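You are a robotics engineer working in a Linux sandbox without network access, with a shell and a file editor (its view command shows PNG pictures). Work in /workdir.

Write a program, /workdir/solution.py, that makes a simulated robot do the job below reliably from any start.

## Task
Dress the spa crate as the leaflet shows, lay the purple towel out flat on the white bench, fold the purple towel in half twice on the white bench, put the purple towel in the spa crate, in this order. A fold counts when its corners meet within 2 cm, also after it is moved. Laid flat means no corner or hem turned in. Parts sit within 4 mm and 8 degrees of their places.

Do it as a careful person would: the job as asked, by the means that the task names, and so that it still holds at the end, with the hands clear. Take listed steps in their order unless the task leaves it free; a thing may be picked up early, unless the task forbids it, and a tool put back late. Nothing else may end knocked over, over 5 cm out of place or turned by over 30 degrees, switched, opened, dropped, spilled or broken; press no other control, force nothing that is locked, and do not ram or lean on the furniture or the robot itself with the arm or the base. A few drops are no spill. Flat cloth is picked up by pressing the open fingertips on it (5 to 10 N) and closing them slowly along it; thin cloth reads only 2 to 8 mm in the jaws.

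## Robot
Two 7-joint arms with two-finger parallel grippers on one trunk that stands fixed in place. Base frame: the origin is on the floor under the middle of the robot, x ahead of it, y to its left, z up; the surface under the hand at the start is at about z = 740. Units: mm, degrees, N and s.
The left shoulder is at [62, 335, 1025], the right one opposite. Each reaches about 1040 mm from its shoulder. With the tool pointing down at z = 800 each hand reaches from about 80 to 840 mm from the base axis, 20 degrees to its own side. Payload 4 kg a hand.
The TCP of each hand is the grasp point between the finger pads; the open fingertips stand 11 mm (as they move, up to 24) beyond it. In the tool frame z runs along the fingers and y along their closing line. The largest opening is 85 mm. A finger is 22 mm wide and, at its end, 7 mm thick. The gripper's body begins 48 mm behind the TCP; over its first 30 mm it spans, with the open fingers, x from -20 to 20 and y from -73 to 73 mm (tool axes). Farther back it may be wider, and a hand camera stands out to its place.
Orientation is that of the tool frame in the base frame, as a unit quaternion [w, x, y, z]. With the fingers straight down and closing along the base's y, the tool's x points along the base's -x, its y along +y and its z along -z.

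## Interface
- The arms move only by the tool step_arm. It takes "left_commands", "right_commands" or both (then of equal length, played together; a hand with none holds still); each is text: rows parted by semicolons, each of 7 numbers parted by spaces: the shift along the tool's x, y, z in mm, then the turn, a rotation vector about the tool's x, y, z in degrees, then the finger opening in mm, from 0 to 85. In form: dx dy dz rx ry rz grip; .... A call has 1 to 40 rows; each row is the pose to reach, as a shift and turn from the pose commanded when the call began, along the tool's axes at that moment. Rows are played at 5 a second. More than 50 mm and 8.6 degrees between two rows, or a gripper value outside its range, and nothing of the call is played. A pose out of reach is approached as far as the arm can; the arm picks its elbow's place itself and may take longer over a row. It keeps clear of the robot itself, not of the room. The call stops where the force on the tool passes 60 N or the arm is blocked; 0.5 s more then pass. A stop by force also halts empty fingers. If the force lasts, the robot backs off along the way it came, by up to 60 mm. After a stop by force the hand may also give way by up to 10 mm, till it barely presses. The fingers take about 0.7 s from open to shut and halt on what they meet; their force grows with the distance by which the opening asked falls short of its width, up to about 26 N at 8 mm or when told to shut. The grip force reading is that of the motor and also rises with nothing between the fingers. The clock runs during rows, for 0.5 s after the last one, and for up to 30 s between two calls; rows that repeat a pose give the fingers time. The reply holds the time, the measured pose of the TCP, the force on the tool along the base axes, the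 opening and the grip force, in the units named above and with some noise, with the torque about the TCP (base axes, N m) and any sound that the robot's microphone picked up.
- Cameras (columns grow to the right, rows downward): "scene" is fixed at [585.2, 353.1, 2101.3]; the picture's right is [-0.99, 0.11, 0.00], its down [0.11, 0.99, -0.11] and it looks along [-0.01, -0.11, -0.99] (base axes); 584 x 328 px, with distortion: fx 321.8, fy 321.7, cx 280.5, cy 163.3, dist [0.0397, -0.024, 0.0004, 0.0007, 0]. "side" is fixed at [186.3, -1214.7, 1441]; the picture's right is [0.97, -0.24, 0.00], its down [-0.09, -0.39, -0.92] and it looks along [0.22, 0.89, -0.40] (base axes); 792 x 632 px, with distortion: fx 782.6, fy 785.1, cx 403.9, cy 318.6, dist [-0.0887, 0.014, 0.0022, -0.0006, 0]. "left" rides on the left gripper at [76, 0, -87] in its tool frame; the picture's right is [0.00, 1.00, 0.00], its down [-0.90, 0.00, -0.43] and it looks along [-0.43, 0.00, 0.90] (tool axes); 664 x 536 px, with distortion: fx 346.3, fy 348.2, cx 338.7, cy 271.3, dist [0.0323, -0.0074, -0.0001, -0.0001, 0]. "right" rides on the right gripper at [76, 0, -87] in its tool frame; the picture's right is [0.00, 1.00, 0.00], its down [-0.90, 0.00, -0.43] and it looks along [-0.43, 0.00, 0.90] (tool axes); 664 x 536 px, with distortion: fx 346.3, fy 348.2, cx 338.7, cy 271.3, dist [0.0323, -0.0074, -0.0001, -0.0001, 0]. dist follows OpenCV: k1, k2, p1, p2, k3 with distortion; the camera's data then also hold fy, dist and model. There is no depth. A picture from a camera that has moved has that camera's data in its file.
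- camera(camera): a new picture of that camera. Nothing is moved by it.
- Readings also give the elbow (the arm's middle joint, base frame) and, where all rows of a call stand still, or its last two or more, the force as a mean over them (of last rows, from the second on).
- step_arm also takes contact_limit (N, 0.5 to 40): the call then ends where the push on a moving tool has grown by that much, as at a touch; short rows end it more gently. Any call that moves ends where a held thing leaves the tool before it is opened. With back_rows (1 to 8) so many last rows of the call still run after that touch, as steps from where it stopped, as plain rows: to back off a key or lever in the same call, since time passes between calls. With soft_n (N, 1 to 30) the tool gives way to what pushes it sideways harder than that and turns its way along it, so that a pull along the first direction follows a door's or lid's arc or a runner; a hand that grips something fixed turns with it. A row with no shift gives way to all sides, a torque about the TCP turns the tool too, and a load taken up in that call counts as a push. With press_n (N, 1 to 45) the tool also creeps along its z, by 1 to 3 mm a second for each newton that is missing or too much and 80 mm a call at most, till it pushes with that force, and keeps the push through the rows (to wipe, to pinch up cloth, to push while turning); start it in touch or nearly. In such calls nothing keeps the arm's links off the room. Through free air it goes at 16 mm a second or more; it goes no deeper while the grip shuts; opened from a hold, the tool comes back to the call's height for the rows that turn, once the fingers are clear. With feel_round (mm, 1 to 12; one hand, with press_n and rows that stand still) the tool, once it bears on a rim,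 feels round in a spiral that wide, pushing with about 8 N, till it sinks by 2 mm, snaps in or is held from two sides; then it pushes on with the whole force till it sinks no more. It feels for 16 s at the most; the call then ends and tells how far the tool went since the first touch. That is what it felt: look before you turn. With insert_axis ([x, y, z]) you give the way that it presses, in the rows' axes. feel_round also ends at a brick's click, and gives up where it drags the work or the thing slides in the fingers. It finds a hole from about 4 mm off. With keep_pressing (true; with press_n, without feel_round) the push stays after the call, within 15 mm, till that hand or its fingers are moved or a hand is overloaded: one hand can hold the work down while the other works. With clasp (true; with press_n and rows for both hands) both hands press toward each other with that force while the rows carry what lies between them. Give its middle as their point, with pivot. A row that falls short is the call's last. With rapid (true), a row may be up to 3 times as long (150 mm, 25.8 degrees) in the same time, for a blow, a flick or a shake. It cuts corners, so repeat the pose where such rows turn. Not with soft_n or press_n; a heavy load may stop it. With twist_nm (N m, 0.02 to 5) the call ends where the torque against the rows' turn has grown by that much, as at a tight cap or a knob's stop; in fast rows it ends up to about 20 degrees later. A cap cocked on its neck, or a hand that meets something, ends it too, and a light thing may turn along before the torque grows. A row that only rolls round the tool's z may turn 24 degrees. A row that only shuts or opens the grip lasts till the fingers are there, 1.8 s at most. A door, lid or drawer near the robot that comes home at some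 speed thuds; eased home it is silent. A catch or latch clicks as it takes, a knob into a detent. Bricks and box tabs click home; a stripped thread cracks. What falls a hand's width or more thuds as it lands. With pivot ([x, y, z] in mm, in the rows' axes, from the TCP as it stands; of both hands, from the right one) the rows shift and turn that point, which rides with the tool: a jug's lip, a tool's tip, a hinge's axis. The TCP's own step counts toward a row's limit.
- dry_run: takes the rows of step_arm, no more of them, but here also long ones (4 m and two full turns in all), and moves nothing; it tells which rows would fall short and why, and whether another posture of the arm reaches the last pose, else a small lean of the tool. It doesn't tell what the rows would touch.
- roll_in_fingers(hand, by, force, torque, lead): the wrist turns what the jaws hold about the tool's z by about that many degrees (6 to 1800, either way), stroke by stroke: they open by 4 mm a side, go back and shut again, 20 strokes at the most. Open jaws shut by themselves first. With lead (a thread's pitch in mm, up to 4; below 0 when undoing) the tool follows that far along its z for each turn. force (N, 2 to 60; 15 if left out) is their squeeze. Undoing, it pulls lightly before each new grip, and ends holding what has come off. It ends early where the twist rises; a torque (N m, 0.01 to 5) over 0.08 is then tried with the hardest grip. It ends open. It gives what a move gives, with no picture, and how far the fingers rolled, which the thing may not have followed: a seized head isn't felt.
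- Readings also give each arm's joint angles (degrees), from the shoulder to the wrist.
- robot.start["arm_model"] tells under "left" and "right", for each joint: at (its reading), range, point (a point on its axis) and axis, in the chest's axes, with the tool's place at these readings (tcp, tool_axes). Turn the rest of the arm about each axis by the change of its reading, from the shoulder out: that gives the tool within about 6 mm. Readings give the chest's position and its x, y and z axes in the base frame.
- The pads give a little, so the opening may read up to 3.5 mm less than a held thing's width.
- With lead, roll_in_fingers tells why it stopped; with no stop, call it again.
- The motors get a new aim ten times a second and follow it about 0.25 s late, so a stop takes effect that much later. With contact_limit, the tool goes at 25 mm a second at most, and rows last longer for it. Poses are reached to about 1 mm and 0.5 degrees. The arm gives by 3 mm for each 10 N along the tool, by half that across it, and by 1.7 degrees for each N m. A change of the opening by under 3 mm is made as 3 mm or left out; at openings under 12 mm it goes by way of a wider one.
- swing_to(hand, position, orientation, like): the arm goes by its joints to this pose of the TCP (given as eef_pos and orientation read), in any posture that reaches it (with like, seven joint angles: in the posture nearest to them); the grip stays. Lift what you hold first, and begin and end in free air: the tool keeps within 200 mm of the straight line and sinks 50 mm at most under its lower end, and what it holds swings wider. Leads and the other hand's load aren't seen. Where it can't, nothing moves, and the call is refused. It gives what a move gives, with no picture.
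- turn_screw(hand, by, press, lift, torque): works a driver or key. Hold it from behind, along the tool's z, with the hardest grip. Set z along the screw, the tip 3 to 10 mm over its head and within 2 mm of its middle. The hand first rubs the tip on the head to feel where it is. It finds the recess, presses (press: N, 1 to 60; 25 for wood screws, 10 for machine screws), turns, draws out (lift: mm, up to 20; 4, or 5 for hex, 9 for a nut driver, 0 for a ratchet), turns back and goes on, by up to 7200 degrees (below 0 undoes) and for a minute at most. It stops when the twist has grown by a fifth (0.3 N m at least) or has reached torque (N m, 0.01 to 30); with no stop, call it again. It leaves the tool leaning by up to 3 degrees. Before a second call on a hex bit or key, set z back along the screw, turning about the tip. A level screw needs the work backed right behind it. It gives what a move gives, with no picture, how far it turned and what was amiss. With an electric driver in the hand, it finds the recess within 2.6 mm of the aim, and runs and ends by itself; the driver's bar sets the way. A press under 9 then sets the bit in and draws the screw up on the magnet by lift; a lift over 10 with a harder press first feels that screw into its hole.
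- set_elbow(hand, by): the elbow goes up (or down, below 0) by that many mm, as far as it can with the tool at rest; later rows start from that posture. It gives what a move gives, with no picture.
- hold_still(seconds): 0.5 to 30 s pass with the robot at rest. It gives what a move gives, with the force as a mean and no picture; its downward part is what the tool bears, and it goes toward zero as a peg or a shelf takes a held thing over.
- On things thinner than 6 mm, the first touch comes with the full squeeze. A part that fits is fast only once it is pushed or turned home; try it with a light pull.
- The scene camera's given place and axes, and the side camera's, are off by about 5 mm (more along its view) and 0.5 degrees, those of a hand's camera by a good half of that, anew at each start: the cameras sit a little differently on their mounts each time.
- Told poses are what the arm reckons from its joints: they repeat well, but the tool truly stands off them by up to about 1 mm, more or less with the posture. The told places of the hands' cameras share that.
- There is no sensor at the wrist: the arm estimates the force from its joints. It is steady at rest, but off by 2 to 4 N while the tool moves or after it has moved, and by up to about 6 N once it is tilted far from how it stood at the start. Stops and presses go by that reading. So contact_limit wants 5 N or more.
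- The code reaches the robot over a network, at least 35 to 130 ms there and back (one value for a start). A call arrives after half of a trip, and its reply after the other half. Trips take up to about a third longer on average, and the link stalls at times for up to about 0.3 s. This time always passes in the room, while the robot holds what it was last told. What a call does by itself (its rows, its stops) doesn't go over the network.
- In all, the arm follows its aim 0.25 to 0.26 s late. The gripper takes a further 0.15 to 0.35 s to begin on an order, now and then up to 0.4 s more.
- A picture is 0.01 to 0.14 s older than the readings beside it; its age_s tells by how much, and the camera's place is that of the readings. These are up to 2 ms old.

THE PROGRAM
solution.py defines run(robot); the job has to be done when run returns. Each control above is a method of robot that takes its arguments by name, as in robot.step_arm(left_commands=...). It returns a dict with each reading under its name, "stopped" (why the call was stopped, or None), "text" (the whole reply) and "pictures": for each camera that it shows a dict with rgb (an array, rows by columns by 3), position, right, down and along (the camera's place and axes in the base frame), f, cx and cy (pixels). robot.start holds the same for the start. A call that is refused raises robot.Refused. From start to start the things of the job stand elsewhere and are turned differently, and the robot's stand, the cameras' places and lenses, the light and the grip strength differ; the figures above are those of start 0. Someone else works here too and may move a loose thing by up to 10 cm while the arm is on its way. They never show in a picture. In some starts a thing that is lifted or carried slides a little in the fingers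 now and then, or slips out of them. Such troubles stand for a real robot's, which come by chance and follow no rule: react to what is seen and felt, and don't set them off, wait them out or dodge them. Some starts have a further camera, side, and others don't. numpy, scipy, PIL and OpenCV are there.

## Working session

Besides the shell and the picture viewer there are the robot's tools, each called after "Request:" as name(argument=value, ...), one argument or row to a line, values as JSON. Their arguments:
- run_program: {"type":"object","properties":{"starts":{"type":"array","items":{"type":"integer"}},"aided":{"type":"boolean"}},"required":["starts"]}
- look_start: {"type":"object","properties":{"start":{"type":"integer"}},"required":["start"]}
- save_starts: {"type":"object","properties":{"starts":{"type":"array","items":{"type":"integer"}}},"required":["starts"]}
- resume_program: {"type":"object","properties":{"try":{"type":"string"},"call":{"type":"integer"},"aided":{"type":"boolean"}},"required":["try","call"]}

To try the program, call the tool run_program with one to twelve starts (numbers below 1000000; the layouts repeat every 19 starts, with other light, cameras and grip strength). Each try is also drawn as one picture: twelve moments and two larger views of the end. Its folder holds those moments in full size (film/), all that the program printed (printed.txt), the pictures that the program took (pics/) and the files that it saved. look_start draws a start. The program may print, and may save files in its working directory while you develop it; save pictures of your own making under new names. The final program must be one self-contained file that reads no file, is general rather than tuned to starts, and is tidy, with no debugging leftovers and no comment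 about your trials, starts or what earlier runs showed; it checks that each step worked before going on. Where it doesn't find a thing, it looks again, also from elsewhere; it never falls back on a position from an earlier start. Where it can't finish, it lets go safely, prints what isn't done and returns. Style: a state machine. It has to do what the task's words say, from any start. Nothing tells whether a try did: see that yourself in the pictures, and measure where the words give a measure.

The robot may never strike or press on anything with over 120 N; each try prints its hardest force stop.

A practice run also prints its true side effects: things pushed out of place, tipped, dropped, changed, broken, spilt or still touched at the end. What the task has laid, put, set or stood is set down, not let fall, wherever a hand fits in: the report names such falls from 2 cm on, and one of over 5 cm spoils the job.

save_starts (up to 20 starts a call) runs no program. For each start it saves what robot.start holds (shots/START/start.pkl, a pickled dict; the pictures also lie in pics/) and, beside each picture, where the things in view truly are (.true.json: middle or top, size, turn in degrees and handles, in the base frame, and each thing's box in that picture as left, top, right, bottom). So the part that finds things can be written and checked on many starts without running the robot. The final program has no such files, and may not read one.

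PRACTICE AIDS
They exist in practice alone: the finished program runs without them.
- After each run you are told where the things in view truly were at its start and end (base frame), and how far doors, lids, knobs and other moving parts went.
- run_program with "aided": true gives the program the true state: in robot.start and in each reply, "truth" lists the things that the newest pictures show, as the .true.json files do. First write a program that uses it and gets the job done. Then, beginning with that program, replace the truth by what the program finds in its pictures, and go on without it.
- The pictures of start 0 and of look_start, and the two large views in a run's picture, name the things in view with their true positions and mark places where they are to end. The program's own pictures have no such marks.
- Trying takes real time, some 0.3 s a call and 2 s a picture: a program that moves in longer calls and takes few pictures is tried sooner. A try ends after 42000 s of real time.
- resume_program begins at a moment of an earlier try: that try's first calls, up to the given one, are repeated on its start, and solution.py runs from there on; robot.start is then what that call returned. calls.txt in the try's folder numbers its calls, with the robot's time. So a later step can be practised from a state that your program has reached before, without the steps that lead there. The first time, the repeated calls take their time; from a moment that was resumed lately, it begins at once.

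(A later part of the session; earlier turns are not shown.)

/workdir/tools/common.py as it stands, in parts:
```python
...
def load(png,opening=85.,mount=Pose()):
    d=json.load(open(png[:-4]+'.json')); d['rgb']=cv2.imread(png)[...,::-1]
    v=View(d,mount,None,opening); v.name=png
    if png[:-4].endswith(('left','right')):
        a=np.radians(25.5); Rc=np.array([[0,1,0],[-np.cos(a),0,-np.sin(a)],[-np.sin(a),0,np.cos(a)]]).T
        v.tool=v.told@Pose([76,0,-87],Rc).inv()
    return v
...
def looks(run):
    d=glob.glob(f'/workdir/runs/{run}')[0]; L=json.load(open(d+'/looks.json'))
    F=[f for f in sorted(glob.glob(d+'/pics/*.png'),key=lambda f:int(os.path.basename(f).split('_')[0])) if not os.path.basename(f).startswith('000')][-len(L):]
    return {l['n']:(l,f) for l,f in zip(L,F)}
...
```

View /workdir/runs/031_start203/film.png

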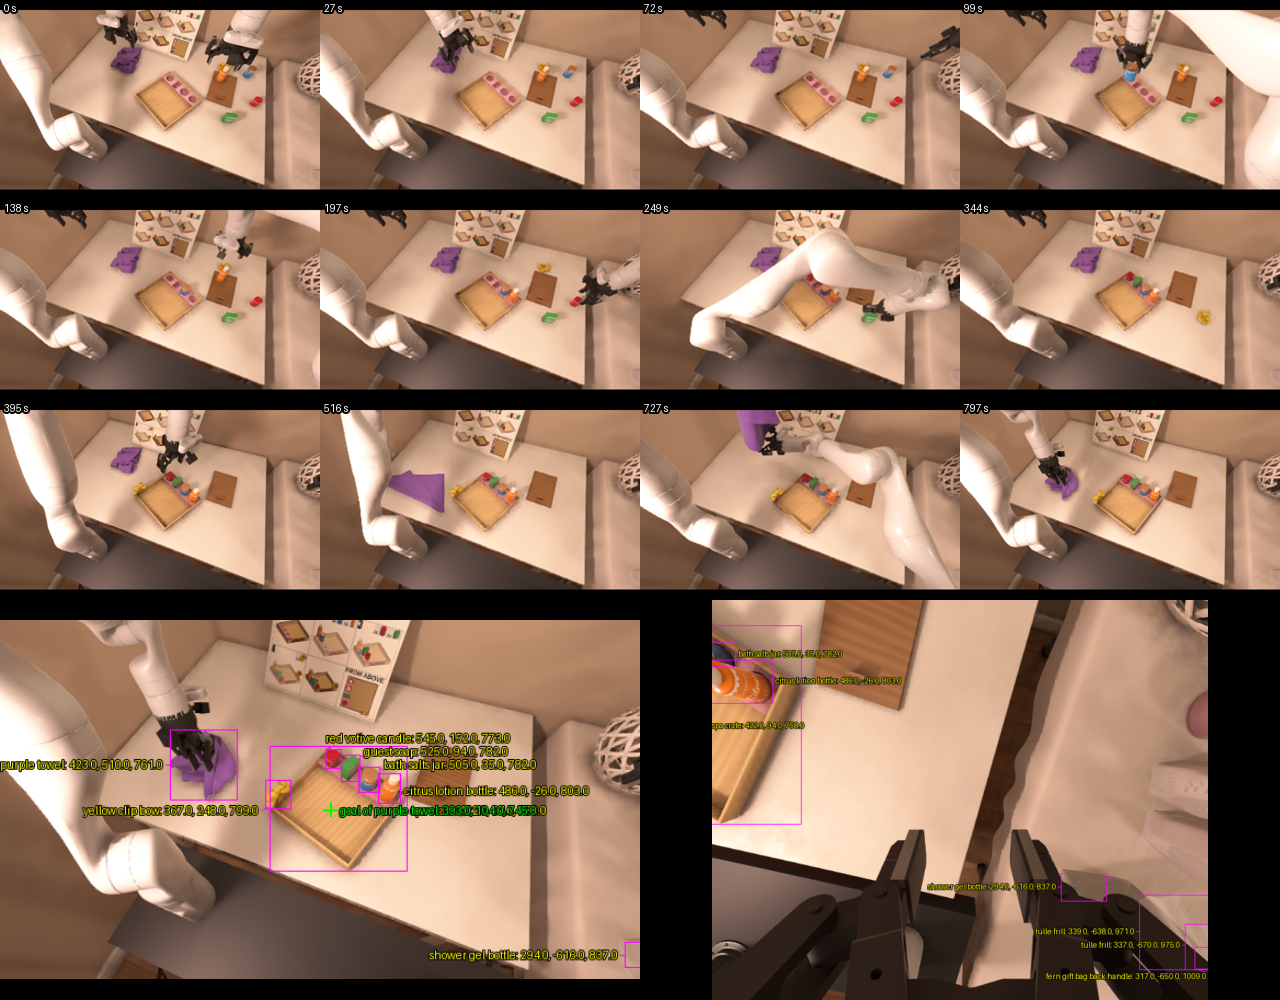

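```bash
cd /workdir; grep -n "SURROUNDINGS" -A8 src/a_base.py src/d_parts.py src/e_plan.py src/c_crate.py src/b_view.py | head -60 | cut -c1-200; grep -n "^def clearance" -B14 -A22 src/*.py | cut -d- -f2- | cut -c1-200; grep -n "def things" -A12 src/*.py | cut -c1-200; grep -E "#220|#295|#296|#297|lay at" runs/031_start203/log.txt; python3 - <<'E'
import json
L=json.load(open('/workdir/runs/031_start203/looks.json'))
for l in L:
    if l['n'] in (191,214,232,289): print(l['n'], {k:(v['centre'],v['yaw']) for k,v in l['truth'].items() if k in('spa crate','yellow clip bow')})
E
```

```text
src/e_plan.py:30:SURROUNDINGS = [Solid.span(Pose(), (980, -2000, 0), (2000, 2000, 3000)),
src/e_plan.py-31-                Solid.span(Pose(), (-1000, 790, 0), (2000, 2000, 3000)),
src/e_plan.py-32-                Solid.span(Pose(), (-1000, -2000, 0), (2000, -590, 1150)),
src/e_plan.py-33-                Solid.span(Pose(), (-200, -430, 0), (150, 430, 1500))]
src/e_plan.py-34-
src/e_plan.py-35-
src/e_plan.py-36-def part_solids(part, pose):
src/e_plan.py-37-    if part is BOW:
src/e_plan.py-38-        return [Solid.span(pose, (-39, -12, -19), (39, 14, 32)), Solid.span(pose, (-8, -5, -35), (8, 8, 0))]
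--
src/e_plan.py:81:        return [BENCH, *SURROUNDINGS, *self.things(without)]
src/e_plan.py-82-
src/e_plan.py-83-
src/e_plan.py-84-FINGER_BALLS = 14
src/e_plan.py-85-
src/e_plan.py-86-
src/e_plan.py-87-def hand_balls(opening):
src/e_plan.py-88-    """Balls that fill the hand, the fingers' first: their middles in the tool's frame, and their radii."""
src/e_plan.py-89-    half, tip = np.asarray(opening) / 2, tip_reach(np.asarray(opening))
85-
86-
87-def hand_balls(opening):
88-    """Balls that fill the hand, the fingers' first: their middles in the tool's frame, and their radii."""
89-    half, tip = np.asarray(opening) / 2, tip_reach(np.asarray(opening))
90-    finger = [(x, half + 4, tip - 3.5, 4) for x in (-7.5, 0, 7.5)]
91-    finger += [(x, half + r, tip - back, r) for x in (-5, 5) for back, r in ((16, 6.5), (30, 8))]
92-    sides = [(0, half + 13, tip - 48, 17), (0, 44 + half / 5, -65, 24), (0, 22, -68, 22), (81, 12, -97, 30)]
93-    balls = [(x, side * y, z, r) for group in (finger, sides) for x, y, z, r in group for side in (1, -1)]
94-    balls += [(0, 0, -68, 22), (50, 0, -125, 28)] + [(0, 0, z, 50) for z in range(-120, -330, -50)]
95-    return (np.stack([np.stack(np.broadcast_arrays(x, y, z, half)[:3], -1) for x, y, z, _ in balls], -2),
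96-            np.array([ball[3] for ball in balls]))
97-
98-
src/e_plan.py:99:def clearance(tools, opening, solids, first=0):
100-    """How far the hand keeps from the solids, up to 40 mm."""
101-    middles, radii = hand_balls(opening)
102-    points, room = tools.apply(middles)[..., first:, :], np.full(tools.p.shape[:-1], 40.0)
103-    for solid in solids:
104-        if room.size and solid.distance(tools.p).min() < 420:
105-            room = np.minimum(room, (solid.distance(points) - radii[first:]).min(-1))
106-    return room
107-
108-
109-# ---------------------------------------------------------------- choosing grasps and views
110-
111-class Grasps:
112-    """The ways to take a part as it rests: tool poses in the part's frame, the widths taken and each one's worth."""
113-
114-    def __init__(self, part, pose):
115-        up = pose.R[2]
116-        if part is BOW:
117-            sides, leans, lifts = (90, -90), np.arange(-130.0, 131, 5), (9,)
118-        else:
119-            sides = bearing(up) + np.arange(0.0, 360, 15) if part.round else np.arange(0.0, 360, 90)
120-            leans, lifts = np.arange(-127.5, 128, 7.5), (0,) if up[2] > 0.7 else (0, 6, 12)
121-        side, lean, hold, lift = np.array(list(product(sides, leans, part.holds, lifts))).T
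src/e_plan.py:61:    def things(self, without=None):
src/e_plan.py-62-        """The solids on the bench."""
src/e_plan.py-63-        solids = [self.towel] if self.towel else []
src/e_plan.py-64-        if self.leaflet:
src/e_plan.py-65-            solids.append(Solid(self.leaflet @ Pose(on_leaflet([(0, 150)])[0], turn((1, 0, 0), 57.5)), (220, 160, 10)))
src/e_plan.py-66-        if self.board:
src/e_plan.py-67-            solids += [Solid.span(self.board, (-70, -115, 0), (70, 115, BOARD_TOP)),
src/e_plan.py-68-                       Solid.span(self.board, (-17, -90, 0), (17, -79, 26))]
src/e_plan.py-69-        if self.crate:
src/e_plan.py-70-            (x, y), spans = CRATE_HALF, []
src/e_plan.py-71-            spans += [((-x, -y, 0), (x, y, FLOOR)), ((-x, -y, 0), (INSERT_EDGE, y, INSERT_TOP))]
src/e_plan.py-72-            spans += [((u, -y, 0), (u + WALL, y, RIM)) for u in (-x, x - WALL)]
src/e_plan.py-73-            spans += [((-x, v, 0), (x, v + WALL, RIM)) for v in (-y, y - WALL)]
  lay at [305. 521.] 0
    #220 step_arm row 20 (right hand): the force on the tool [] [] ('l', [347.2, 735.8, 793.1], [1.4, 1.8, -1.2], 3.6) ('r', [356.7, 304.1, 844.4], [-4.1, 1.5, 2.4], 2.8)
  release #220 [('r', array([368., 307., 823.]), 2.8, array([-4.,  2.,  2.]))]
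  lay at [333. 507.] -7
  lay at [361. 535.] -7
  lay at [291. 514.] 0
    #295 step_arm row 19 (right hand): the force on the tool ['leant'] ['the left upper arm leant on something, up to 62 N'] ('l', [348.7, 737.1, 807.6], [1.0, -0.9, -0.8], 2.8) ('r', [359.1, 284.8, 845.6], [-3.3, 1.7, 9.2], 8.7)
  release #295 [('r', array([368., 281., 824.]), 8.7, array([-3.,  2.,  9.]))]
    #296 step_arm  ['leant'] ['the left upper arm leant on something, up to 30 N'] ('r', [368.2, 286.7, 852.9], [-1.8, 4.8, 1.4], 43.7)
    #297 step_arm  ['out of reach', 'leant'] ['the right wrist leant on something, up to 10 N'] ('r', [368.8, 285.8, 853.5], [-2.9, 6.0, 3.0], 44.0)
191 {'spa crate': ([438.0, 106.0, 758.0], 150.0), 'yellow clip bow': ([417.0, 268.0, 799.0], 149.0)}
214 {'spa crate': ([438.0, 106.0, 758.0], 150.0), 'yellow clip bow': ([417.0, 268.0, 799.0], 149.0)}
232 {'spa crate': ([430.0, 116.0, 758.0], 154.0), 'yellow clip bow': ([396.0, 275.0, 799.0], 153.0)}
289 {'spa crate': ([423.0, 107.0, 758.0], 158.0), 'yellow clip bow': ([378.0, 263.0, 799.0], 158.0)}
```

```bash
cd /workdir; sed -n 120,200p src/x_dbg.py | cut -c1-260; cat exp.py | cut -c1-200 | head -60; for s in 205 206 207 210 211 213; do echo == $s; awk '/fold_lengthwise/{f=1} f' runs/031_start$s/log.txt | grep -E "layers|see #|meas|nook|slide|fold_|lay_again|END" | cut -c1-190; done
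```

```text
_mis = Outline.mismatch
def mismatch(self, view, place):
    m = _mis(self, view, place)
    if m > 0.1: log('    mismatch #%d %.2f' % (view.n, m))
    return m
Outline.mismatch = mismatch
_lowest = lowest_point
def lowest_point(views, top):
    r = _lowest(views, top); k = tcorners(); k = k[k[:, 2].argmin()]; log('    lowest #%d' % CALLS[0], k, 'err', None if r is None else (r - k).round()); return r
_release = TowelHands.release
def release(self, ways, *a, **k):
    log('  release #%d' % CALLS[0], [(h[0], self.held_point(h).round(), self.rig.opening(h), self.rig.force(h).round()) for h in ways]); _release(self, ways, *a, **k)
TowelHands.release = release
_plan_lay = plan_lay
def plan_lay(*a):
    f = _plan_lay(*a); log('  lay at', f.p[:2], '%.0f' % f.yaw); return f
def towel_only(job):
    def start():
        job.survey(); sc = job.scene
        job.towel_place, sc.towel, sc.loose = sc.towel.pose.p, None, {}
        sc.seated = {p: p.seat() for p in PARTS}; job.check_job = None
        return job.study
    return start


def near_ids(job, m):
    k = tcorners()[LAYERS]
    return k if job.folds == 2 else k[[0, 1]] if norm(k[0] - m.under) < norm(k[3] - m.under) else k[[3, 2]]
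def f2(v): return '%+.0f,%+.0f' % tuple(v)
_layers = Folder.see_layers
def see_layers(self, m, floor=0):
    r = _layers(self, m, floor); k = near_ids(self, m); low = (k[:self.folds] @ m.outs.T).max(0)
    log('    layers #%d f%d try%d' % (CALLS[0], self.folds, m.tries), 'TRUE', *[f2(m.outs @ (c - k[0])) for c in k[1:]], 'max %.0f' % max(norm((a - b)[:2]) for a in k for b in k), 'z', (k[:, 2] - 740).astype(int), 'undererr', f2(m.outs @ m.under - low),
        *(['NONE'] if r is None else ['toperr', f2(m.outs @ (m.top - k[-1])), 'proud', f2(r), 'true', f2((k @ m.outs.T).max(0) - m.outs @ k[-1])]))
    return r
Folder.see_layers = see_layers
_under = Folder.see_under
def see_under(self, hand, m, z, within):
    r = _under(self, hand, m, z, within); k = tcorners(); k = k[(k[:, 2] < 762) & (norm((k - m.under)[:, :2]) < 60)]
    log('    under #%d' % CALLS[0], hand[0], r, *[f2(m.outs @ (m.under - c)) for c in k]); return r
Folder.see_under = see_under
_sb = Dresser.see_bow_in_hand
def see_bow_in_hand(self, view):
    a = view.tool @ self.in_hand; _sb(self, view); log('    inhand #%d' % view.n, err(BOW, a), '->', err(BOW, view.tool @ self.in_hand))
Dresser.see_bow_in_hand = see_bow_in_hand
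STARTS = [201, 202, 203, 204, 205, 206, 207, 208, 209, 210, 211, 213]
def run(robot):
    job = Job(Spy(robot)); rig = job.rig; K = STARTS.index(START); T = []
    TUNE.update(opening=(0, 36)[K % 2], press=(13, 18)[K // 2 % 2], back=(48, 62, 80)[K // 4]); log('TUNE', TUNE)
    def nook_log(word):
        c = KNOWN['spa crate']; C = Pose(at(c['centre'], 740), turn(UP, c['yaw'])) @ NOOK; k = C.inv().apply(tcorners()[LAYERS])
        log('  NOOK', word, 'max %.0f' % max(norm((a - b)[:2]) for a in k for b in k), *['%.0f,%.0f,%.0f' % tuple(v) for v in k], 'mid', C.inv().apply(KNOWN['purple towel']['centre']).round(), 'crate'
    def square_up():
        nook, m, proud = job.see_nook(); nook_log('laid')
        for stage in range(4):
            if proud is None: m.top = at(tcorners()[LAYERS[3]], 740)
            way = nook.apply((-2, -2, 0)) - m.top if stage == 0 else 10 * m.outs.sum(0)
            job.slide(m, way); m.under = nook.apply((-10, -10, 0))
            proud = job.see_layers(m, FLOOR); nook_log('d=%d' % (10 * stage))
            if stage in (1, 3):
                o = job.see_towel(); log('  CHECK', o.is_folded(2), np.abs(job.scene.crate.inv().apply(o.rim)).max(0).round())
        return job.check_job
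    study = job.study
    def limited():
        if not T: T.append(rig.robot.t); dress_report()
        if rig.robot.t - T[0] > 300 and not job.folds: return None
        return study()
    limited.__name__ = 'study'; job.square_up, job.study = square_up, limited
    drive(job, job.survey, 1300); dress_report(); log('END t=%.0f' % job.rig.robot.t, tw(), gaps())
== 205
fold_lengthwise #341 t=727 real=3199  
  LOST at ['line 2059, in fold_lengthwise', 'line 2381, in pinch', 'line 1841, in pinch'] [48.3, 47.9]
  see #350 a1.014 box [282. 420.] doubt 0.4 ['c0@2', 'c3@5'] T 614,291,3 342,329,12 393,737,8 666,707,4 open 1.00 top 12
fold_lengthwise #350 t=748 real=3251  
    layers #370 f1 try0 TRUE +2,-6 max 7 z [ 3 13] undererr +3,-2 toperr +2,-0 proud -2,+4 true +0,+6
    layers #373 f1 try0 TRUE -9,+5 max 10 z [ 5 12] undererr -3,+1 toperr -2,-0 proud +8,-0 true +9,+0
  see #378 a0.517 box [143. 431.] STRIP far -9,+5 near +2,-6 z [ 5. 12. 13.  3.]
fold_across #378 t=798 real=3567  
    layers #390 f2 try0 TRUE +3,-8 +12,-12 -0,-10 max 17 z [ 6 10 16 23] undererr -3,-4 toperr -2,-0 proud +12,+9 true +12,+10
  see #394 a0.267 box [147. 217.] PACK 17  -8,+4 -11,+13 -10,+1 z [ 6. 10. 16. 23.]
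    layers #413 f2 try0 TRUE -4,-5 +13,-6 -7,+4 max 23 z [ 9 14 17 24] undererr +27,+2 toperr +2,-2 proud +18,+0 true +21,+0
    layers #419 f2 try0 TRUE -5,-4 +1,-8 +6,+4 max 13 z [ 8 19 13 45] undererr -5,+8 toperr +2,-1 proud -2,+0 true +0,+0
    layers #425 f2 try0 TRUE -5,-4 +1,-8 +19,+6 max 26 z [ 8 20 13 43] undererr -5,+8 toperr +1,+3 proud +0,-1 true +0,+0
  see #429 a0.246 box [154. 196.] PACK 26  -5,-5 -8,+1 +7,+19 z [ 8. 20. 13. 43.]
    layers #435 f2 try0 TRUE -3,-6 +1,-9 +24,+8 max 30 z [11 23 16 40] undererr -5,+4 toperr +3,+2 proud +1,+1 true +0,+0
    layers #441 f2 try0 TRUE -4,-5 +1,-8 +23,+13 max 33 z [12 22 16 30] undererr -5,-1 toperr +1,+3 proud +0,+1 true +0,+0
  see #445 a0.240 box [155. 194.] PACK 33  -5,-4 -8,+1 +13,+24 z [12. 22. 16. 30.]
END t=934 T 384,4,30 409,23,16 407,28,22 401,25,12 open 0.22 top 59 gaps 01:31 02:33 03:27 12:5 13:8 23:7
== 206
fold_lengthwise #268 t=548 real=2297  
    layers #289 f1 try0 TRUE +13,-12 max 17 z [ 3 14] undererr -10,+5 toperr -0,+0 proud -1,+10 true +0,+12
lay_again #289 t=591 real=2621  
    layers #298 f1 try1 TRUE +11,-16 max 20 z [ 4 18] undererr -1,-7 toperr -1,+0 proud +1,+15 true -0,+16
lay_again #298 t=612 real=2757  
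    layers #309 f1 try2 TRUE +6,-6 max 9 z [ 4 21] undererr +3,-7 toperr -2,-0 proud +2,+6 true +0,+6
    layers #311 f1 try0 TRUE -5,+2 max 6 z [ 5 15] undererr -5,+8 toperr -1,-0 proud +5,+1 true +5,-0
  see #315 a0.515 box [143. 427.] STRIP far -5,+2 near +6,-6 z [ 5. 15. 21.  4.]
fold_across #315 t=640 real=2964  
    layers #327 f2 try0 TRUE +1,-5 +7,+0 -5,-5 max 13 z [ 4  9 17 21] undererr -2,-3 toperr -1,+2 proud +11,+3 true +12,+6
  see #331 a0.264 box [145. 217.] PACK 13  -5,+2 +0,+7 -6,-4 z [ 4.  9. 17. 21.]
    layers #351 f2 try0 TRUE +17,-3 +21,+8 +7,+8 max 23 z [ 8  9 10 27] undererr +24,+12 toperr +2,-2 proud +16,+1 true +15,+0
    layers #357 f2 try0 TRUE +5,-7 +10,+4 +10,+11 max 19 z [11  8  8 36] undererr -2,+8 toperr -0,-1 proud +0,+1 true +0,+0
    layers #363 f2 try0 TRUE +4,-8 +9,+3 +20,+15 max 27 z [11  8  8 39] undererr -2,+6 toperr +1,+1 proud -0,+0 true +0,+0
  see #367 a0.253 box [158. 198.] PACK 27  -8,+3 +3,+9 +14,+20 z [11.  8.  8. 39.]
    layers #373 f2 try0 TRUE +4,-8 +8,+3 +20,+18 max 30 z [15 11 11 39] undererr -3,+2 toperr +2,+2 proud +1,-2 true +0,+0
    layers #379 f2 try0 TRUE +3,-7 +7,+3 +19,+19 max 31 z [18 14 14 37] undererr -7,-6 toperr +3,+2 proud +1,-1 true +0,+0
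  see #383 a0.233 box [151. 201.] PACK 31  -7,+2 +2,+7 +17,+20 z [18. 14. 14. 37.]
END t=795 T 352,52,14 333,46,37 357,58,18 363,53,14 open 0.22 top 60 gaps 01:20 02:8 03:11 12:27 13:31 23:8
== 207
fold_lengthwise #287 t=658 real=4017  
    layers #306 f1 try0 TRUE +3,-17 max 17 z [3 8] undererr +0,-3 toperr +1,-2 proud -1,+16 true +0,+17
    layers #308 f1 try0 TRUE -9,+12 max 15 z [ 4 13] undererr -2,-2 toperr -2,-0 proud +9,-0 true +9,+0
lay_again #308 t=704 real=4250  
    layers #320 f1 try1 TRUE -5,+8 max 9 z [ 4 18] undererr +3,-0 toperr -2,-1 proud +7,-0 true +5,+0
  see #324 a0.517 box [145. 436.] STRIP far -5,+8 near +9,-20 z [ 4. 18.  8.  3.]
fold_across #324 t=734 real=4408  
    layers #336 f2 try0 TRUE +9,-5 -15,+4 -7,-8 max 26 z [ 4 10 19 21] undererr -2,-4 toperr -1,-1 proud +16,+12 true +16,+13
  see #340 a0.273 box [147. 221.] PACK 26  -4,+9 +4,-15 -8,-7 z [ 4. 10. 19. 21.]
    layers #357 f2 try0 TRUE +14,-7 -7,+1 +1,-12 max 22 z [14 12 35 36] undererr +11,+7 toperr +0,+1 proud +14,+10 true +13,+13
    layers #363 f2 try0 TRUE +14,-9 -13,+1 -8,-6 max 29 z [ 8 14 22 26] undererr -4,+0 toperr +1,+1 proud +21,+5 true +22,+7
    layers #369 f2 try0 TRUE +14,-9 -13,+1 -8,-5 max 29 z [ 8 14 22 26] undererr -4,+0 toperr +1,+0 proud +21,+5 true +22,+6
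  see #373 a0.270 box [144. 225.] PACK 29  -10,+13 +2,-13 -4,-8 z [ 8. 14. 22. 26.]
    layers #379 f2 try0 TRUE +14,-9 -13,+1 -8,-5 max 29 z [ 8 14 22 26] undererr -4,+0 toperr +2,+0 proud +20,+6 true +22,+6
    layers #385 f2 try0 TRUE +14,-10 -14,+1 -8,-6 max 30 z [ 8 14 22 26] undererr -5,-1 toperr +1,+1 proud +20,+5 true +22,+7
  see #389 a0.267 box [142. 225.] PACK 30  -11,+13 +2,-14 -5,-9 z [ 8. 14. 22. 26.]
END t=872 T 502,195,22 496,188,26 488,194,8 474,184,14 open 0.27 top 40 gaps 01:9 02:14 03:30 12:10 13:22 23:17
== 210
fold_lengthwise #252 t=565 real=2922  
    layers #269 f1 try0 TRUE -28,-10 max 30 z [ 3 21] undererr -2,-3 toperr +2,+3 proud +26,+4 true +28,+10
lay_again #269 t=605 real=3214  
    layers #280 f1 try1 TRUE -5,-14 max 14 z [ 3 23] undererr +4,-3 toperr -2,+0 proud +9,+10 true +5,+14
    layers #282 f1 try0 TRUE -5,+2 max 6 z [ 3 15] undererr -2,+7 toperr -1,-1 proud +5,+0 true +5,-0
  see #286 a0.527 box [152. 428.] STRIP far -5,+2 near -5,-13 z [ 3. 15. 23.  3.]
fold_across #286 t=635 real=3409  
    layers #298 f2 try0 TRUE +0,-5 +6,-6 -4,-1 max 11 z [ 3 12 17 23] undererr -1,-3 toperr -2,+3 proud +11,-1 true +10,+1
  see #302 a0.279 box [159. 215.] PACK 11  -5,+0 -6,+6 -1,-4 z [ 3. 12. 17. 23.]
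    layers #319 f2 try0 TRUE +1,-13 +15,-13 +1,+1 max 20 z [ 8 14 15 26] undererr +24,+10 toperr -1,-0 proud +14,-2 true +14,-0
    layers #325 f2 try0 TRUE -4,-13 +2,-15 +2,+3 max 18 z [ 8 14 10 32] undererr -5,-1 toperr -1,-0 proud +1,+1 true +0,+0
    layers #332 f2 try0 TRUE -4,-12 +1,-15 +1,+4 max 19 z [ 8 13 10 31] undererr -6,-2 toperr -0,+2 proud +1,+1 true +1,+0
  see #336 a0.243 box [150. 209.] PACK 19  -12,-4 -15,+1 +4,+1 z [ 8. 13. 10. 31.]
    layers #342 f2 try0 TRUE -5,-12 +0,-14 -0,+3 max 17 z [ 8 13 10 30] undererr -7,-3 toperr -1,+2 proud +2,+1 true +0,+0
    layers #348 f2 try0 TRUE -5,-12 +0,-14 -0,+2 max 16 z [ 8 13 10 28] undererr -7,-3 toperr -1,+5 proud +2,+1 true +0,+0
  see #352 a0.235 box [154. 206.] PACK 16  -12,-5 -14,-0 +2,-0 z [ 8. 13. 10. 28.]
END t=781 T 367,209,28 368,193,10 373,195,13 367,207,8 open 0.23 top 56 gaps 01:16 02:15 03:2 12:5 13:14 23:13
== 211
fold_lengthwise #292 t=629 real=2463  
    layers #309 f1 try0 TRUE -6,-7 max 9 z [3 9] undererr +1,+7 toperr +1,+1 proud +6,+4 true +6,+7
    layers #311 f1 try0 TRUE +20,-2 max 20 z [4 3] undererr -3,-2 toperr +2,+1 proud -2,-0 true +0,+2
lay_again #311 t=671 real=2785  
    layers #324 f1 try1 TRUE -11,+5 max 12 z [5 7] undererr +5,-1 toperr +2,+3 proud +8,-3 true +11,+0
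lay_again #324 t=698 real=3002  
    layers #334 f1 try2 TRUE -3,+6 max 7 z [ 5 13] undererr +6,-2 toperr +1,-0 proud +1,-1 true +3,+0
  see #339 a0.502 box [146. 435.] STRIP far -3,+6 near -3,-10 z [ 5. 13.  9.  3.]
fold_across #339 t=729 real=3173  
    layers #351 f2 try0 TRUE +6,+9 +24,-5 +10,+3 max 25 z [ 3  8 10 20] undererr +2,-14 toperr -0,+1 proud +13,+3 true +14,+6
  see #355 a0.271 box [148. 225.] PACK 25  +9,+5 -4,+24 +4,+10 z [ 3.  8. 10. 20.]
    layers #372 f2 try0 TRUE -23,+34 -4,+23 -7,+34 max 41 z [ 8 18  8 35] undererr +29,+8 toperr +1,-1 proud +2,-1 true +7,+0
    layers #378 f2 try0 TRUE -11,+35 -2,+24 -0,+33 max 37 z [ 8 18  8 36] undererr -7,+2 toperr +2,-1 proud -1,+2 true +0,+2
    layers #384 f2 try0 TRUE -7,+36 -2,+24 -0,+33 max 37 z [ 7 19  9 36] undererr -7,+1 toperr +2,-1 proud -1,+4 true +0,+3
  see #388 a0.236 box [142. 202.] PACK 37  +37,-3 +24,+1 +32,+4 z [ 7. 19.  9. 36.]
    layers #394 f2 try0 TRUE -7,+37 -0,+25 -1,+33 max 38 z [ 7 19 10 35] undererr -7,-0 toperr +4,+1 proud -2,+3 true +1,+4
    layers #400 f2 try0 TRUE -8,+38 -0,+26 -1,+34 max 39 z [ 7 18  9 35] undererr -7,-1 toperr +4,-0 proud -1,+3 true +1,+4
  see #404 a0.232 box [143. 203.] PACK 39  +39,-5 +26,+2 +34,+2 z [ 7. 18.  9. 35.]
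END t=866 T 608,-37,35 611,-30,9 600,-39,18 619,-5,7 open 0.23 top 56 gaps 01:8 02:8 03:34 12:14 13:26 23:39
== 213
fold_lengthwise #287 t=665 real=3460  
    layers #306 f1 try0 TRUE -3,-15 max 15 z [3 9] undererr -3,-1 toperr -3,-0 proud +3,+13 true +3,+15
    layers #308 f1 try0 TRUE -3,+4 max 5 z [ 3 17] undererr -1,-2 toperr -3,-1 proud +5,-0 true +3,+0
  see #312 a0.520 box [145. 430.] STRIP far -3,+4 near -3,-15 z [ 3. 17.  9.  3.]
fold_across #312 t=712 real=3717  
    layers #324 f2 try0 TRUE +3,-2 -14,-4 -14,-3 max 17 z [ 3  8 19 31] undererr -2,-4 toperr -3,-1 proud +19,+4 true +17,+3
  see #328 a0.265 box [148. 215.] PACK 17  -2,+3 -4,-14 -3,-14 z [ 3.  8. 19. 31.]
    layers #345 f2 try0 TRUE -9,-1 -22,-9 -19,-7 max 23 z [ 8 20 30 36] undererr +5,+2 toperr -4,+0 proud +20,+9 true +19,+7
    layers #352 f2 try0 TRUE +1,+0 -11,-6 -10,+1 max 13 z [ 8 14 23 29] undererr -7,-6 toperr -2,-2 proud +12,+1 true +11,+0
    layers #358 f2 try0 TRUE +1,-1 -11,-7 -9,-0 max 13 z [ 8 14 23 29] undererr -7,-7 toperr -2,-1 proud +11,+0 true +10,+0
  see #362 a0.255 box [149. 212.] PACK 13  -1,+1 -7,-11 -0,-9 z [ 8. 14. 23. 29.]
    layers #368 f2 try0 TRUE +2,-1 -10,-6 -9,-0 max 13 z [ 8 14 23 29] undererr -8,-7 toperr -2,-1 proud +11,+0 true +11,+0
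    layers #374 f2 try0 TRUE +2,-1 -10,-6 -9,-0 max 13 z [ 8 14 23 28] undererr -8,-7 toperr -2,-1 proud +11,+0 true +11,+0
  see #378 a0.253 box [150. 211.] PACK 13  -1,+2 -6,-10 -0,-9 z [ 8. 14. 23. 28.]
END t=848 T 613,-49,23 614,-55,28 623,-55,8 625,-54,14 open 0.24 top 44 gaps 01:6 02:12 03:13 12:9 13:11 23:2
```

```bash
cd /workdir; for s in 202 209; do echo == $s; awk '/fold_lengthwise/{f=1} f' runs/031_start$s/log.txt | grep -v RESULT | cut -c1-170; done; for s in 205 206 207 210 211 213; do awk '/^stow/{f=1} f' runs/031_start$s/log.txt | grep -E "pinch|release" | cut -c1-150; done; for s in 201 202 203 204 205 206 207 208 209 210 211 213; do grep RESULT runs/031_start$s/log.txt | tail -5 | cut -c8- | tr '\n' '|'; echo; done
```

```text
== 202
fold_lengthwise #281 t=589 real=2931  
  pinch #288 ['l [352. 694.] c2@48 lean 0/0 m-3', 'r [360. 336.] c1@40 lean 10/0 m-5'] [6.8, 3.6]
    under #290 l True +2,-0
    under #291 r False -1,-1
  release #292 [('l', array([558., 710., 749.]), 6.8, array([-0., -2.,  2.])), ('r', array([551., 340., 752.]), 3.6, array([3., 0., 3.]))]
    #296 step_arm  ['out of reach'] [] ('r', [566.7, 331.7, 980.5], [3.0, 0.1, 0.6], 47.9)
    #297 step_arm  ['out of reach'] [] ('r', [566.2, 330.3, 989.6], [2.0, -0.8, -0.2], 47.9)
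    #298 swing_to right
    layers #301 f1 try0 TRUE -18,-10 max 20 z [ 3 12] undererr +4,-0 toperr +0,+1 proud +19,+7 true +18,+10
lay_again #301 t=627 real=3198  
  pinch #305 ['l [534. 342.] c1@43 lean 0/0 m-2'] [4.0]
    under #307 l True +1,-4
  release #308 [('l', array([547., 344., 750.]), 3.6, array([ 0., -1.,  3.]))]
    layers #312 f1 try1 TRUE -12,-11 max 16 z [ 3 18] undererr -0,-4 toperr -1,+1 proud +16,+10 true +12,+11
lay_again #312 t=644 real=3330  
  pinch #316 ['l [525. 343.] c1@45 lean 0/0 m-2'] [5.8]
  release #316 [('l', array([528., 343., 748.]), 5.8, array([ 2., -1.,  2.]))]
    layers #320 f1 try2 TRUE -14,-9 max 17 z [ 3 15] undererr +19,-0 toperr -1,+1 proud +18,+7 true +14,+9
lay_again #320 t=658 real=3459  
  pinch #324 ['l [507. 341.] c1@44 lean 0/0 m-2'] [3.6]
    under #326 l True +2,-5
  release #327 [('l', array([525., 346., 748.]), 3.6, array([ 1., -1.,  4.]))]
    layers #331 f1 try3 TRUE -10,-12 max 16 z [ 3 14] undererr +1,-5 toperr -1,+0 proud +17,+10 true +10,+12
lay_again #331 t=675 real=3593  
  pinch #335 ['l [503. 344.] c1@45 lean 0/0 m-2'] [4.3]
    under #337 l True +4,-5
  release #338 [('l', array([518., 347., 748.]), 4.0, array([ 1., -1.,  4.]))]
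    layers #342 f1 try4 TRUE -10,-10 max 14 z [ 3 14] undererr +2,-5 toperr -2,-0 proud +18,+9 true +10,+10
lay_again #342 t=692 real=3701  
  pinch #346 ['l [496. 344.] c1@46 lean 0/0 m-2'] [3.6]
    under #348 l True +3,-5
  release #349 [('l', array([512., 348., 748.]), 3.2, array([ 1., -2.,  4.]))]
    layers #353 f1 try5 TRUE -11,-9 max 14 z [ 3 13] undererr +2,-6 toperr -0,-0 proud +19,+8 true +11,+9
start_over #353 t=708 real=3785  
  see #357 a0.511 box [156. 417.] doubt 0.5 ['c0@1', 'c2@9'] T 538,311,3 527,320,13 601,712,21 588,718,6 open 0.51 top 23
hang #357 t=712 real=3796  
  pinch #362 ['l [573. 690.] c3@32 lean 0/0 m-2'] [2.9]
catch #364 t=729 real=3917  
    lowest #369 [503. 397. 902.] err [-11.  25. -27.]
lay_out #372 t=753 real=4068  
  lay at [277. 500.] 0
  release #375 [('l', array([276., 746., 750.]), 2.9, array([ 2., -3.,  3.])), ('r', array([277., 256., 744.]), 2.2, array([ 1.,  0., -0.]))]
END t=770 T 264,274,3 464,415,4 277,769,21 450,618,9 open 0.53 top 25 gaps 
== 209
fold_lengthwise #269 t=568 real=2980  
  pinch #276 ['l [551. 747.] c3@40 lean -15/0 m-8', 'r [457. 388.] c0@41 lean 25/0 m-12'] [4.0, 4.4]
    under #278 l True -3,-0
    under #279 r False -3,+1
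  release #280 [('l', array([758., 704., 752.]), 3.6, array([-0., -1.,  4.])), ('r', array([644., 348., 759.]), 4.0, array([-1.,  2.,  2.]))]
    layers #287 f1 try0 TRUE +2,-8 max 8 z [ 3 10] undererr -40,+7 toperr -0,+1 proud -0,+10 true +0,+8
lay_again #287 t=609 real=3299  
  pinch #292 ['l [693. 344.] c0@44 lean 0/0 m-1'] [3.6]
    under #294 l False -31,-5
  release #295 [('l', array([665., 350., 755.]), 3.2, array([ 1., -1., 10.]))]
    layers #299 f1 try1 TRUE -12,+1 max 12 z [3 9] undererr -27,-5 toperr -0,-1 proud +11,+2 true +12,+0
lay_again #299 t=631 real=3497  
  pinch #304 ['l [663. 336.] c0@45 lean 0/0 m-2'] [6.8]
  release #304 [('l', array([665., 336., 748.]), 6.8, array([ 0., -0.,  2.]))]
    layers #308 f1 try2 TRUE -10,-4 max 11 z [ 3 15] undererr -1,-6 toperr -2,-3 proud +12,+5 true +10,+4
lay_again #308 t=646 real=3610  
  pinch #312 ['l [665. 342.] c0@48 lean 0/0 m-1'] [6.8]
  release #312 [('l', array([667., 341., 749.]), 6.8, array([-0., -1.,  2.]))]
    layers #316 f1 try3 TRUE -19,-5 max 20 z [ 3 12] undererr -3,-2 toperr -7,-3 proud +25,+8 true +19,+5
lay_again #316 t=660 real=3717  
  pinch #320 ['l [654. 347.] c0@52 lean 0/0 m-1'] [9.6]
  release #320 [('l', array([656., 345., 750.]), 9.6, array([ 0.,  0., -0.]))]
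    layers #324 f1 try4 TRUE -25,-5 max 25 z [ 3 13] undererr +3,-2 toperr -7,-5 proud +30,+10 true +25,+5
lay_again #324 t=673 real=3782  
  pinch #328 ['l [644. 349.] c0@52 lean 0/0 m-1'] [10.4]
  release #328 [('l', array([647., 349., 752.]), 10.4, array([-2., -0., -1.]))]
    layers #332 f1 try5 TRUE -34,-5 max 35 z [ 3 14] undererr +3,-2 toperr -3,-8 proud +37,+11 true +34,+5
start_over #332 t=687 real=3850  
  see #336 a0.508 box [145. 429.] doubt 0.8 ['c1@3', 'c3@3'] T 666,311,14 698,298,3 791,703,3 804,689,7 open 0.51 top 29
hang #336 t=691 real=3863  
  pinch #341 ['l [674. 337.] c0@27 lean 0/0 m-1'] [1.6]
    #343 step_arm row 20 (left hand): the held thing left th ['left the tool'] [] ('l', [550.3, 371.8, 1257.0], [-0.8, 0.5, -0.8], 0.0)
  LOST at ['line 1976, in hold_up', 'line 1856, in check_hold'] [0.0, 48.0]
  release #343 [('l', array([ 561.,  374., 1235.]), 0.0, array([-1.,  0., -1.]))]
END t=710 T 541,468,3 542,413,28 650,415,3 609,312,4 open 0.18 top 91 gaps 01:55
  pinch #401 ['l [604. 583.] c0@67 lean 0/22 m-8'] [13.3]
  release #405 [('l', array([477.,  86., 763.]), 11.8, array([-1.,  1.,  8.]))]
  pinch #338 ['l [625. 593.] c1@65 lean 5/16 m-11'] [11.5]
  release #342 [('l', array([444., 102., 763.]), 10.8, array([-1., -1.,  4.]))]
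  pinch #347 ['l [523. 556.] c1@60 lean 0/28 m-3'] [13.6]
  release #351 [('l', array([547., 130., 761.]), 12.1, array([ 1., -2.,  3.]))]
  pinch #309 ['l [535. 575.] c0@66 lean 0/22 m-3'] [12.2]
  release #313 [('l', array([448., 146., 760.]), 11.2, array([1., 1., 4.]))]
  pinch #362 ['l [490. 641.] c3@55 lean -25/16 m-25'] [12.8]
  release #366 [('l', array([556.,  42., 763.]), 11.7, array([-3.,  3.,  7.]))]
  pinch #335 ['l [506. 540.] c0@66 lean 0/28 m-1'] [12.4]
  release #339 [('l', array([546.,  12., 761.]), 11.2, array([-2., -1.,  4.]))]
jar [ 0.5 -1.3  0. ] tilt 0 |bottle [-0.4 -0.3  0. ] tilt 0 |candle [ 0.4 -0.3  0. ] tilt 0 |soap [ 0.4 -1.3  0. ] tilt 0 yaw 0|bow [-0.2 -0.8  0. ] tilt 0 yaw -1|
jar [ 0.2 -0.5  0. ] tilt 0 |bottle [-1.6  0.6  0. ] tilt 0 |candle [0.3 1.  0. ] tilt 0 |soap [-0.4  0.4  0. ] tilt 0 yaw 0|bow [0.9 0.8 0. ] tilt 0 yaw 0|
jar [ 1.8 -0.5  0. ] tilt 0 |bottle [1.1 1.3 0. ] tilt 0 |candle [-0.1 -0.2  0. ] tilt 0 |soap [ 1.  -0.8  0. ] tilt 0 yaw 0|bow [-0.1 -1.5  0. ] tilt 0 yaw -1|
jar [ 0.1 -0.2  0. ] tilt 0 |bottle [-1.  -0.7  0. ] tilt 0 |candle [-0.1 -1.2  0. ] tilt 0 |soap [-0.1  0.9  0. ] tilt 0 yaw 0|bow [ 0.  -0.1  0. ] tilt 0 yaw 2|
jar [ 0.2 -0.7  0. ] tilt 0 |bottle [-0.5 -0.9  0. ] tilt 0 |candle [-0.1 -1.6  0. ] tilt 0 |soap [-0.  -0.7  0. ] tilt 0 yaw 0|bow [-0.1 -0.6  0. ] tilt 0 yaw -2|
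jar [-1.3 -0.5  0. ] tilt 0 |bottle [-0.9  0.7  0. ] tilt 0 |candle [-1.  -0.5  0. ] tilt 0 |soap [-1.2 -0.5  0. ] tilt 0 yaw 0|bow [-0.4 -0.5  0. ] tilt 0 yaw -1|
jar [ 1.5 -1.7  0. ] tilt 0 |bottle [ 0.4 -1.7  0. ] tilt 0 |candle [ 0.6 -1.7  0. ] tilt 0 |soap [-0.5 -0.7  0. ] tilt 0 yaw -0|bow [ 0.3 -0.3  0. ] tilt 0 yaw -1|
jar [0. 0. 0.] tilt 0 |bottle [0. 0. 0.] tilt 0 |candle [0. 1. 0.] tilt 0 |soap [-1. -1.  0.] tilt 0 yaw -1|bow [1. 1. 0.] tilt 0 yaw 0|
jar [ 1.4 -0.8  0. ] tilt 0 |bottle [ 0.6 -0.8  0. ] tilt 0 |candle [ 0.9 -1.1  0. ] tilt 0 |soap [ 1.9 -1.8  0. ] tilt 0 yaw 0|bow [ 0.3 -0.   0. ] tilt 0 yaw 0|
jar [1.4 0.6 0. ] tilt 0 |bottle [ 1.7 -0.2  0. ] tilt 0 |candle [-0.5  0.3  0. ] tilt 0 |soap [ 0.9 -0.6  0. ] tilt 0 yaw 0|bow [-0.9 -1.1  0. ] tilt 0 yaw -1|
jar [-0.4 -0.2  0. ] tilt 0 |bottle [-1.8  0.4  0. ] tilt 0 |candle [ 0.3 -1.1  0. ] tilt 0 |soap [0.7 0.1 0. ] tilt 0 yaw 0|bow [0.2 0.7 0. ] tilt 0 yaw -1|
jar [-1.   0.5  0. ] tilt 0 |bottle [0.2 0.5 0. ] tilt 0 |candle [-1.3 -0.6  0. ] tilt 0 |soap [-1.2 -0.5  0. ] tilt 0 yaw 0|bow [-0.4 -0.6  0. ] tilt 0 yaw 2|
```

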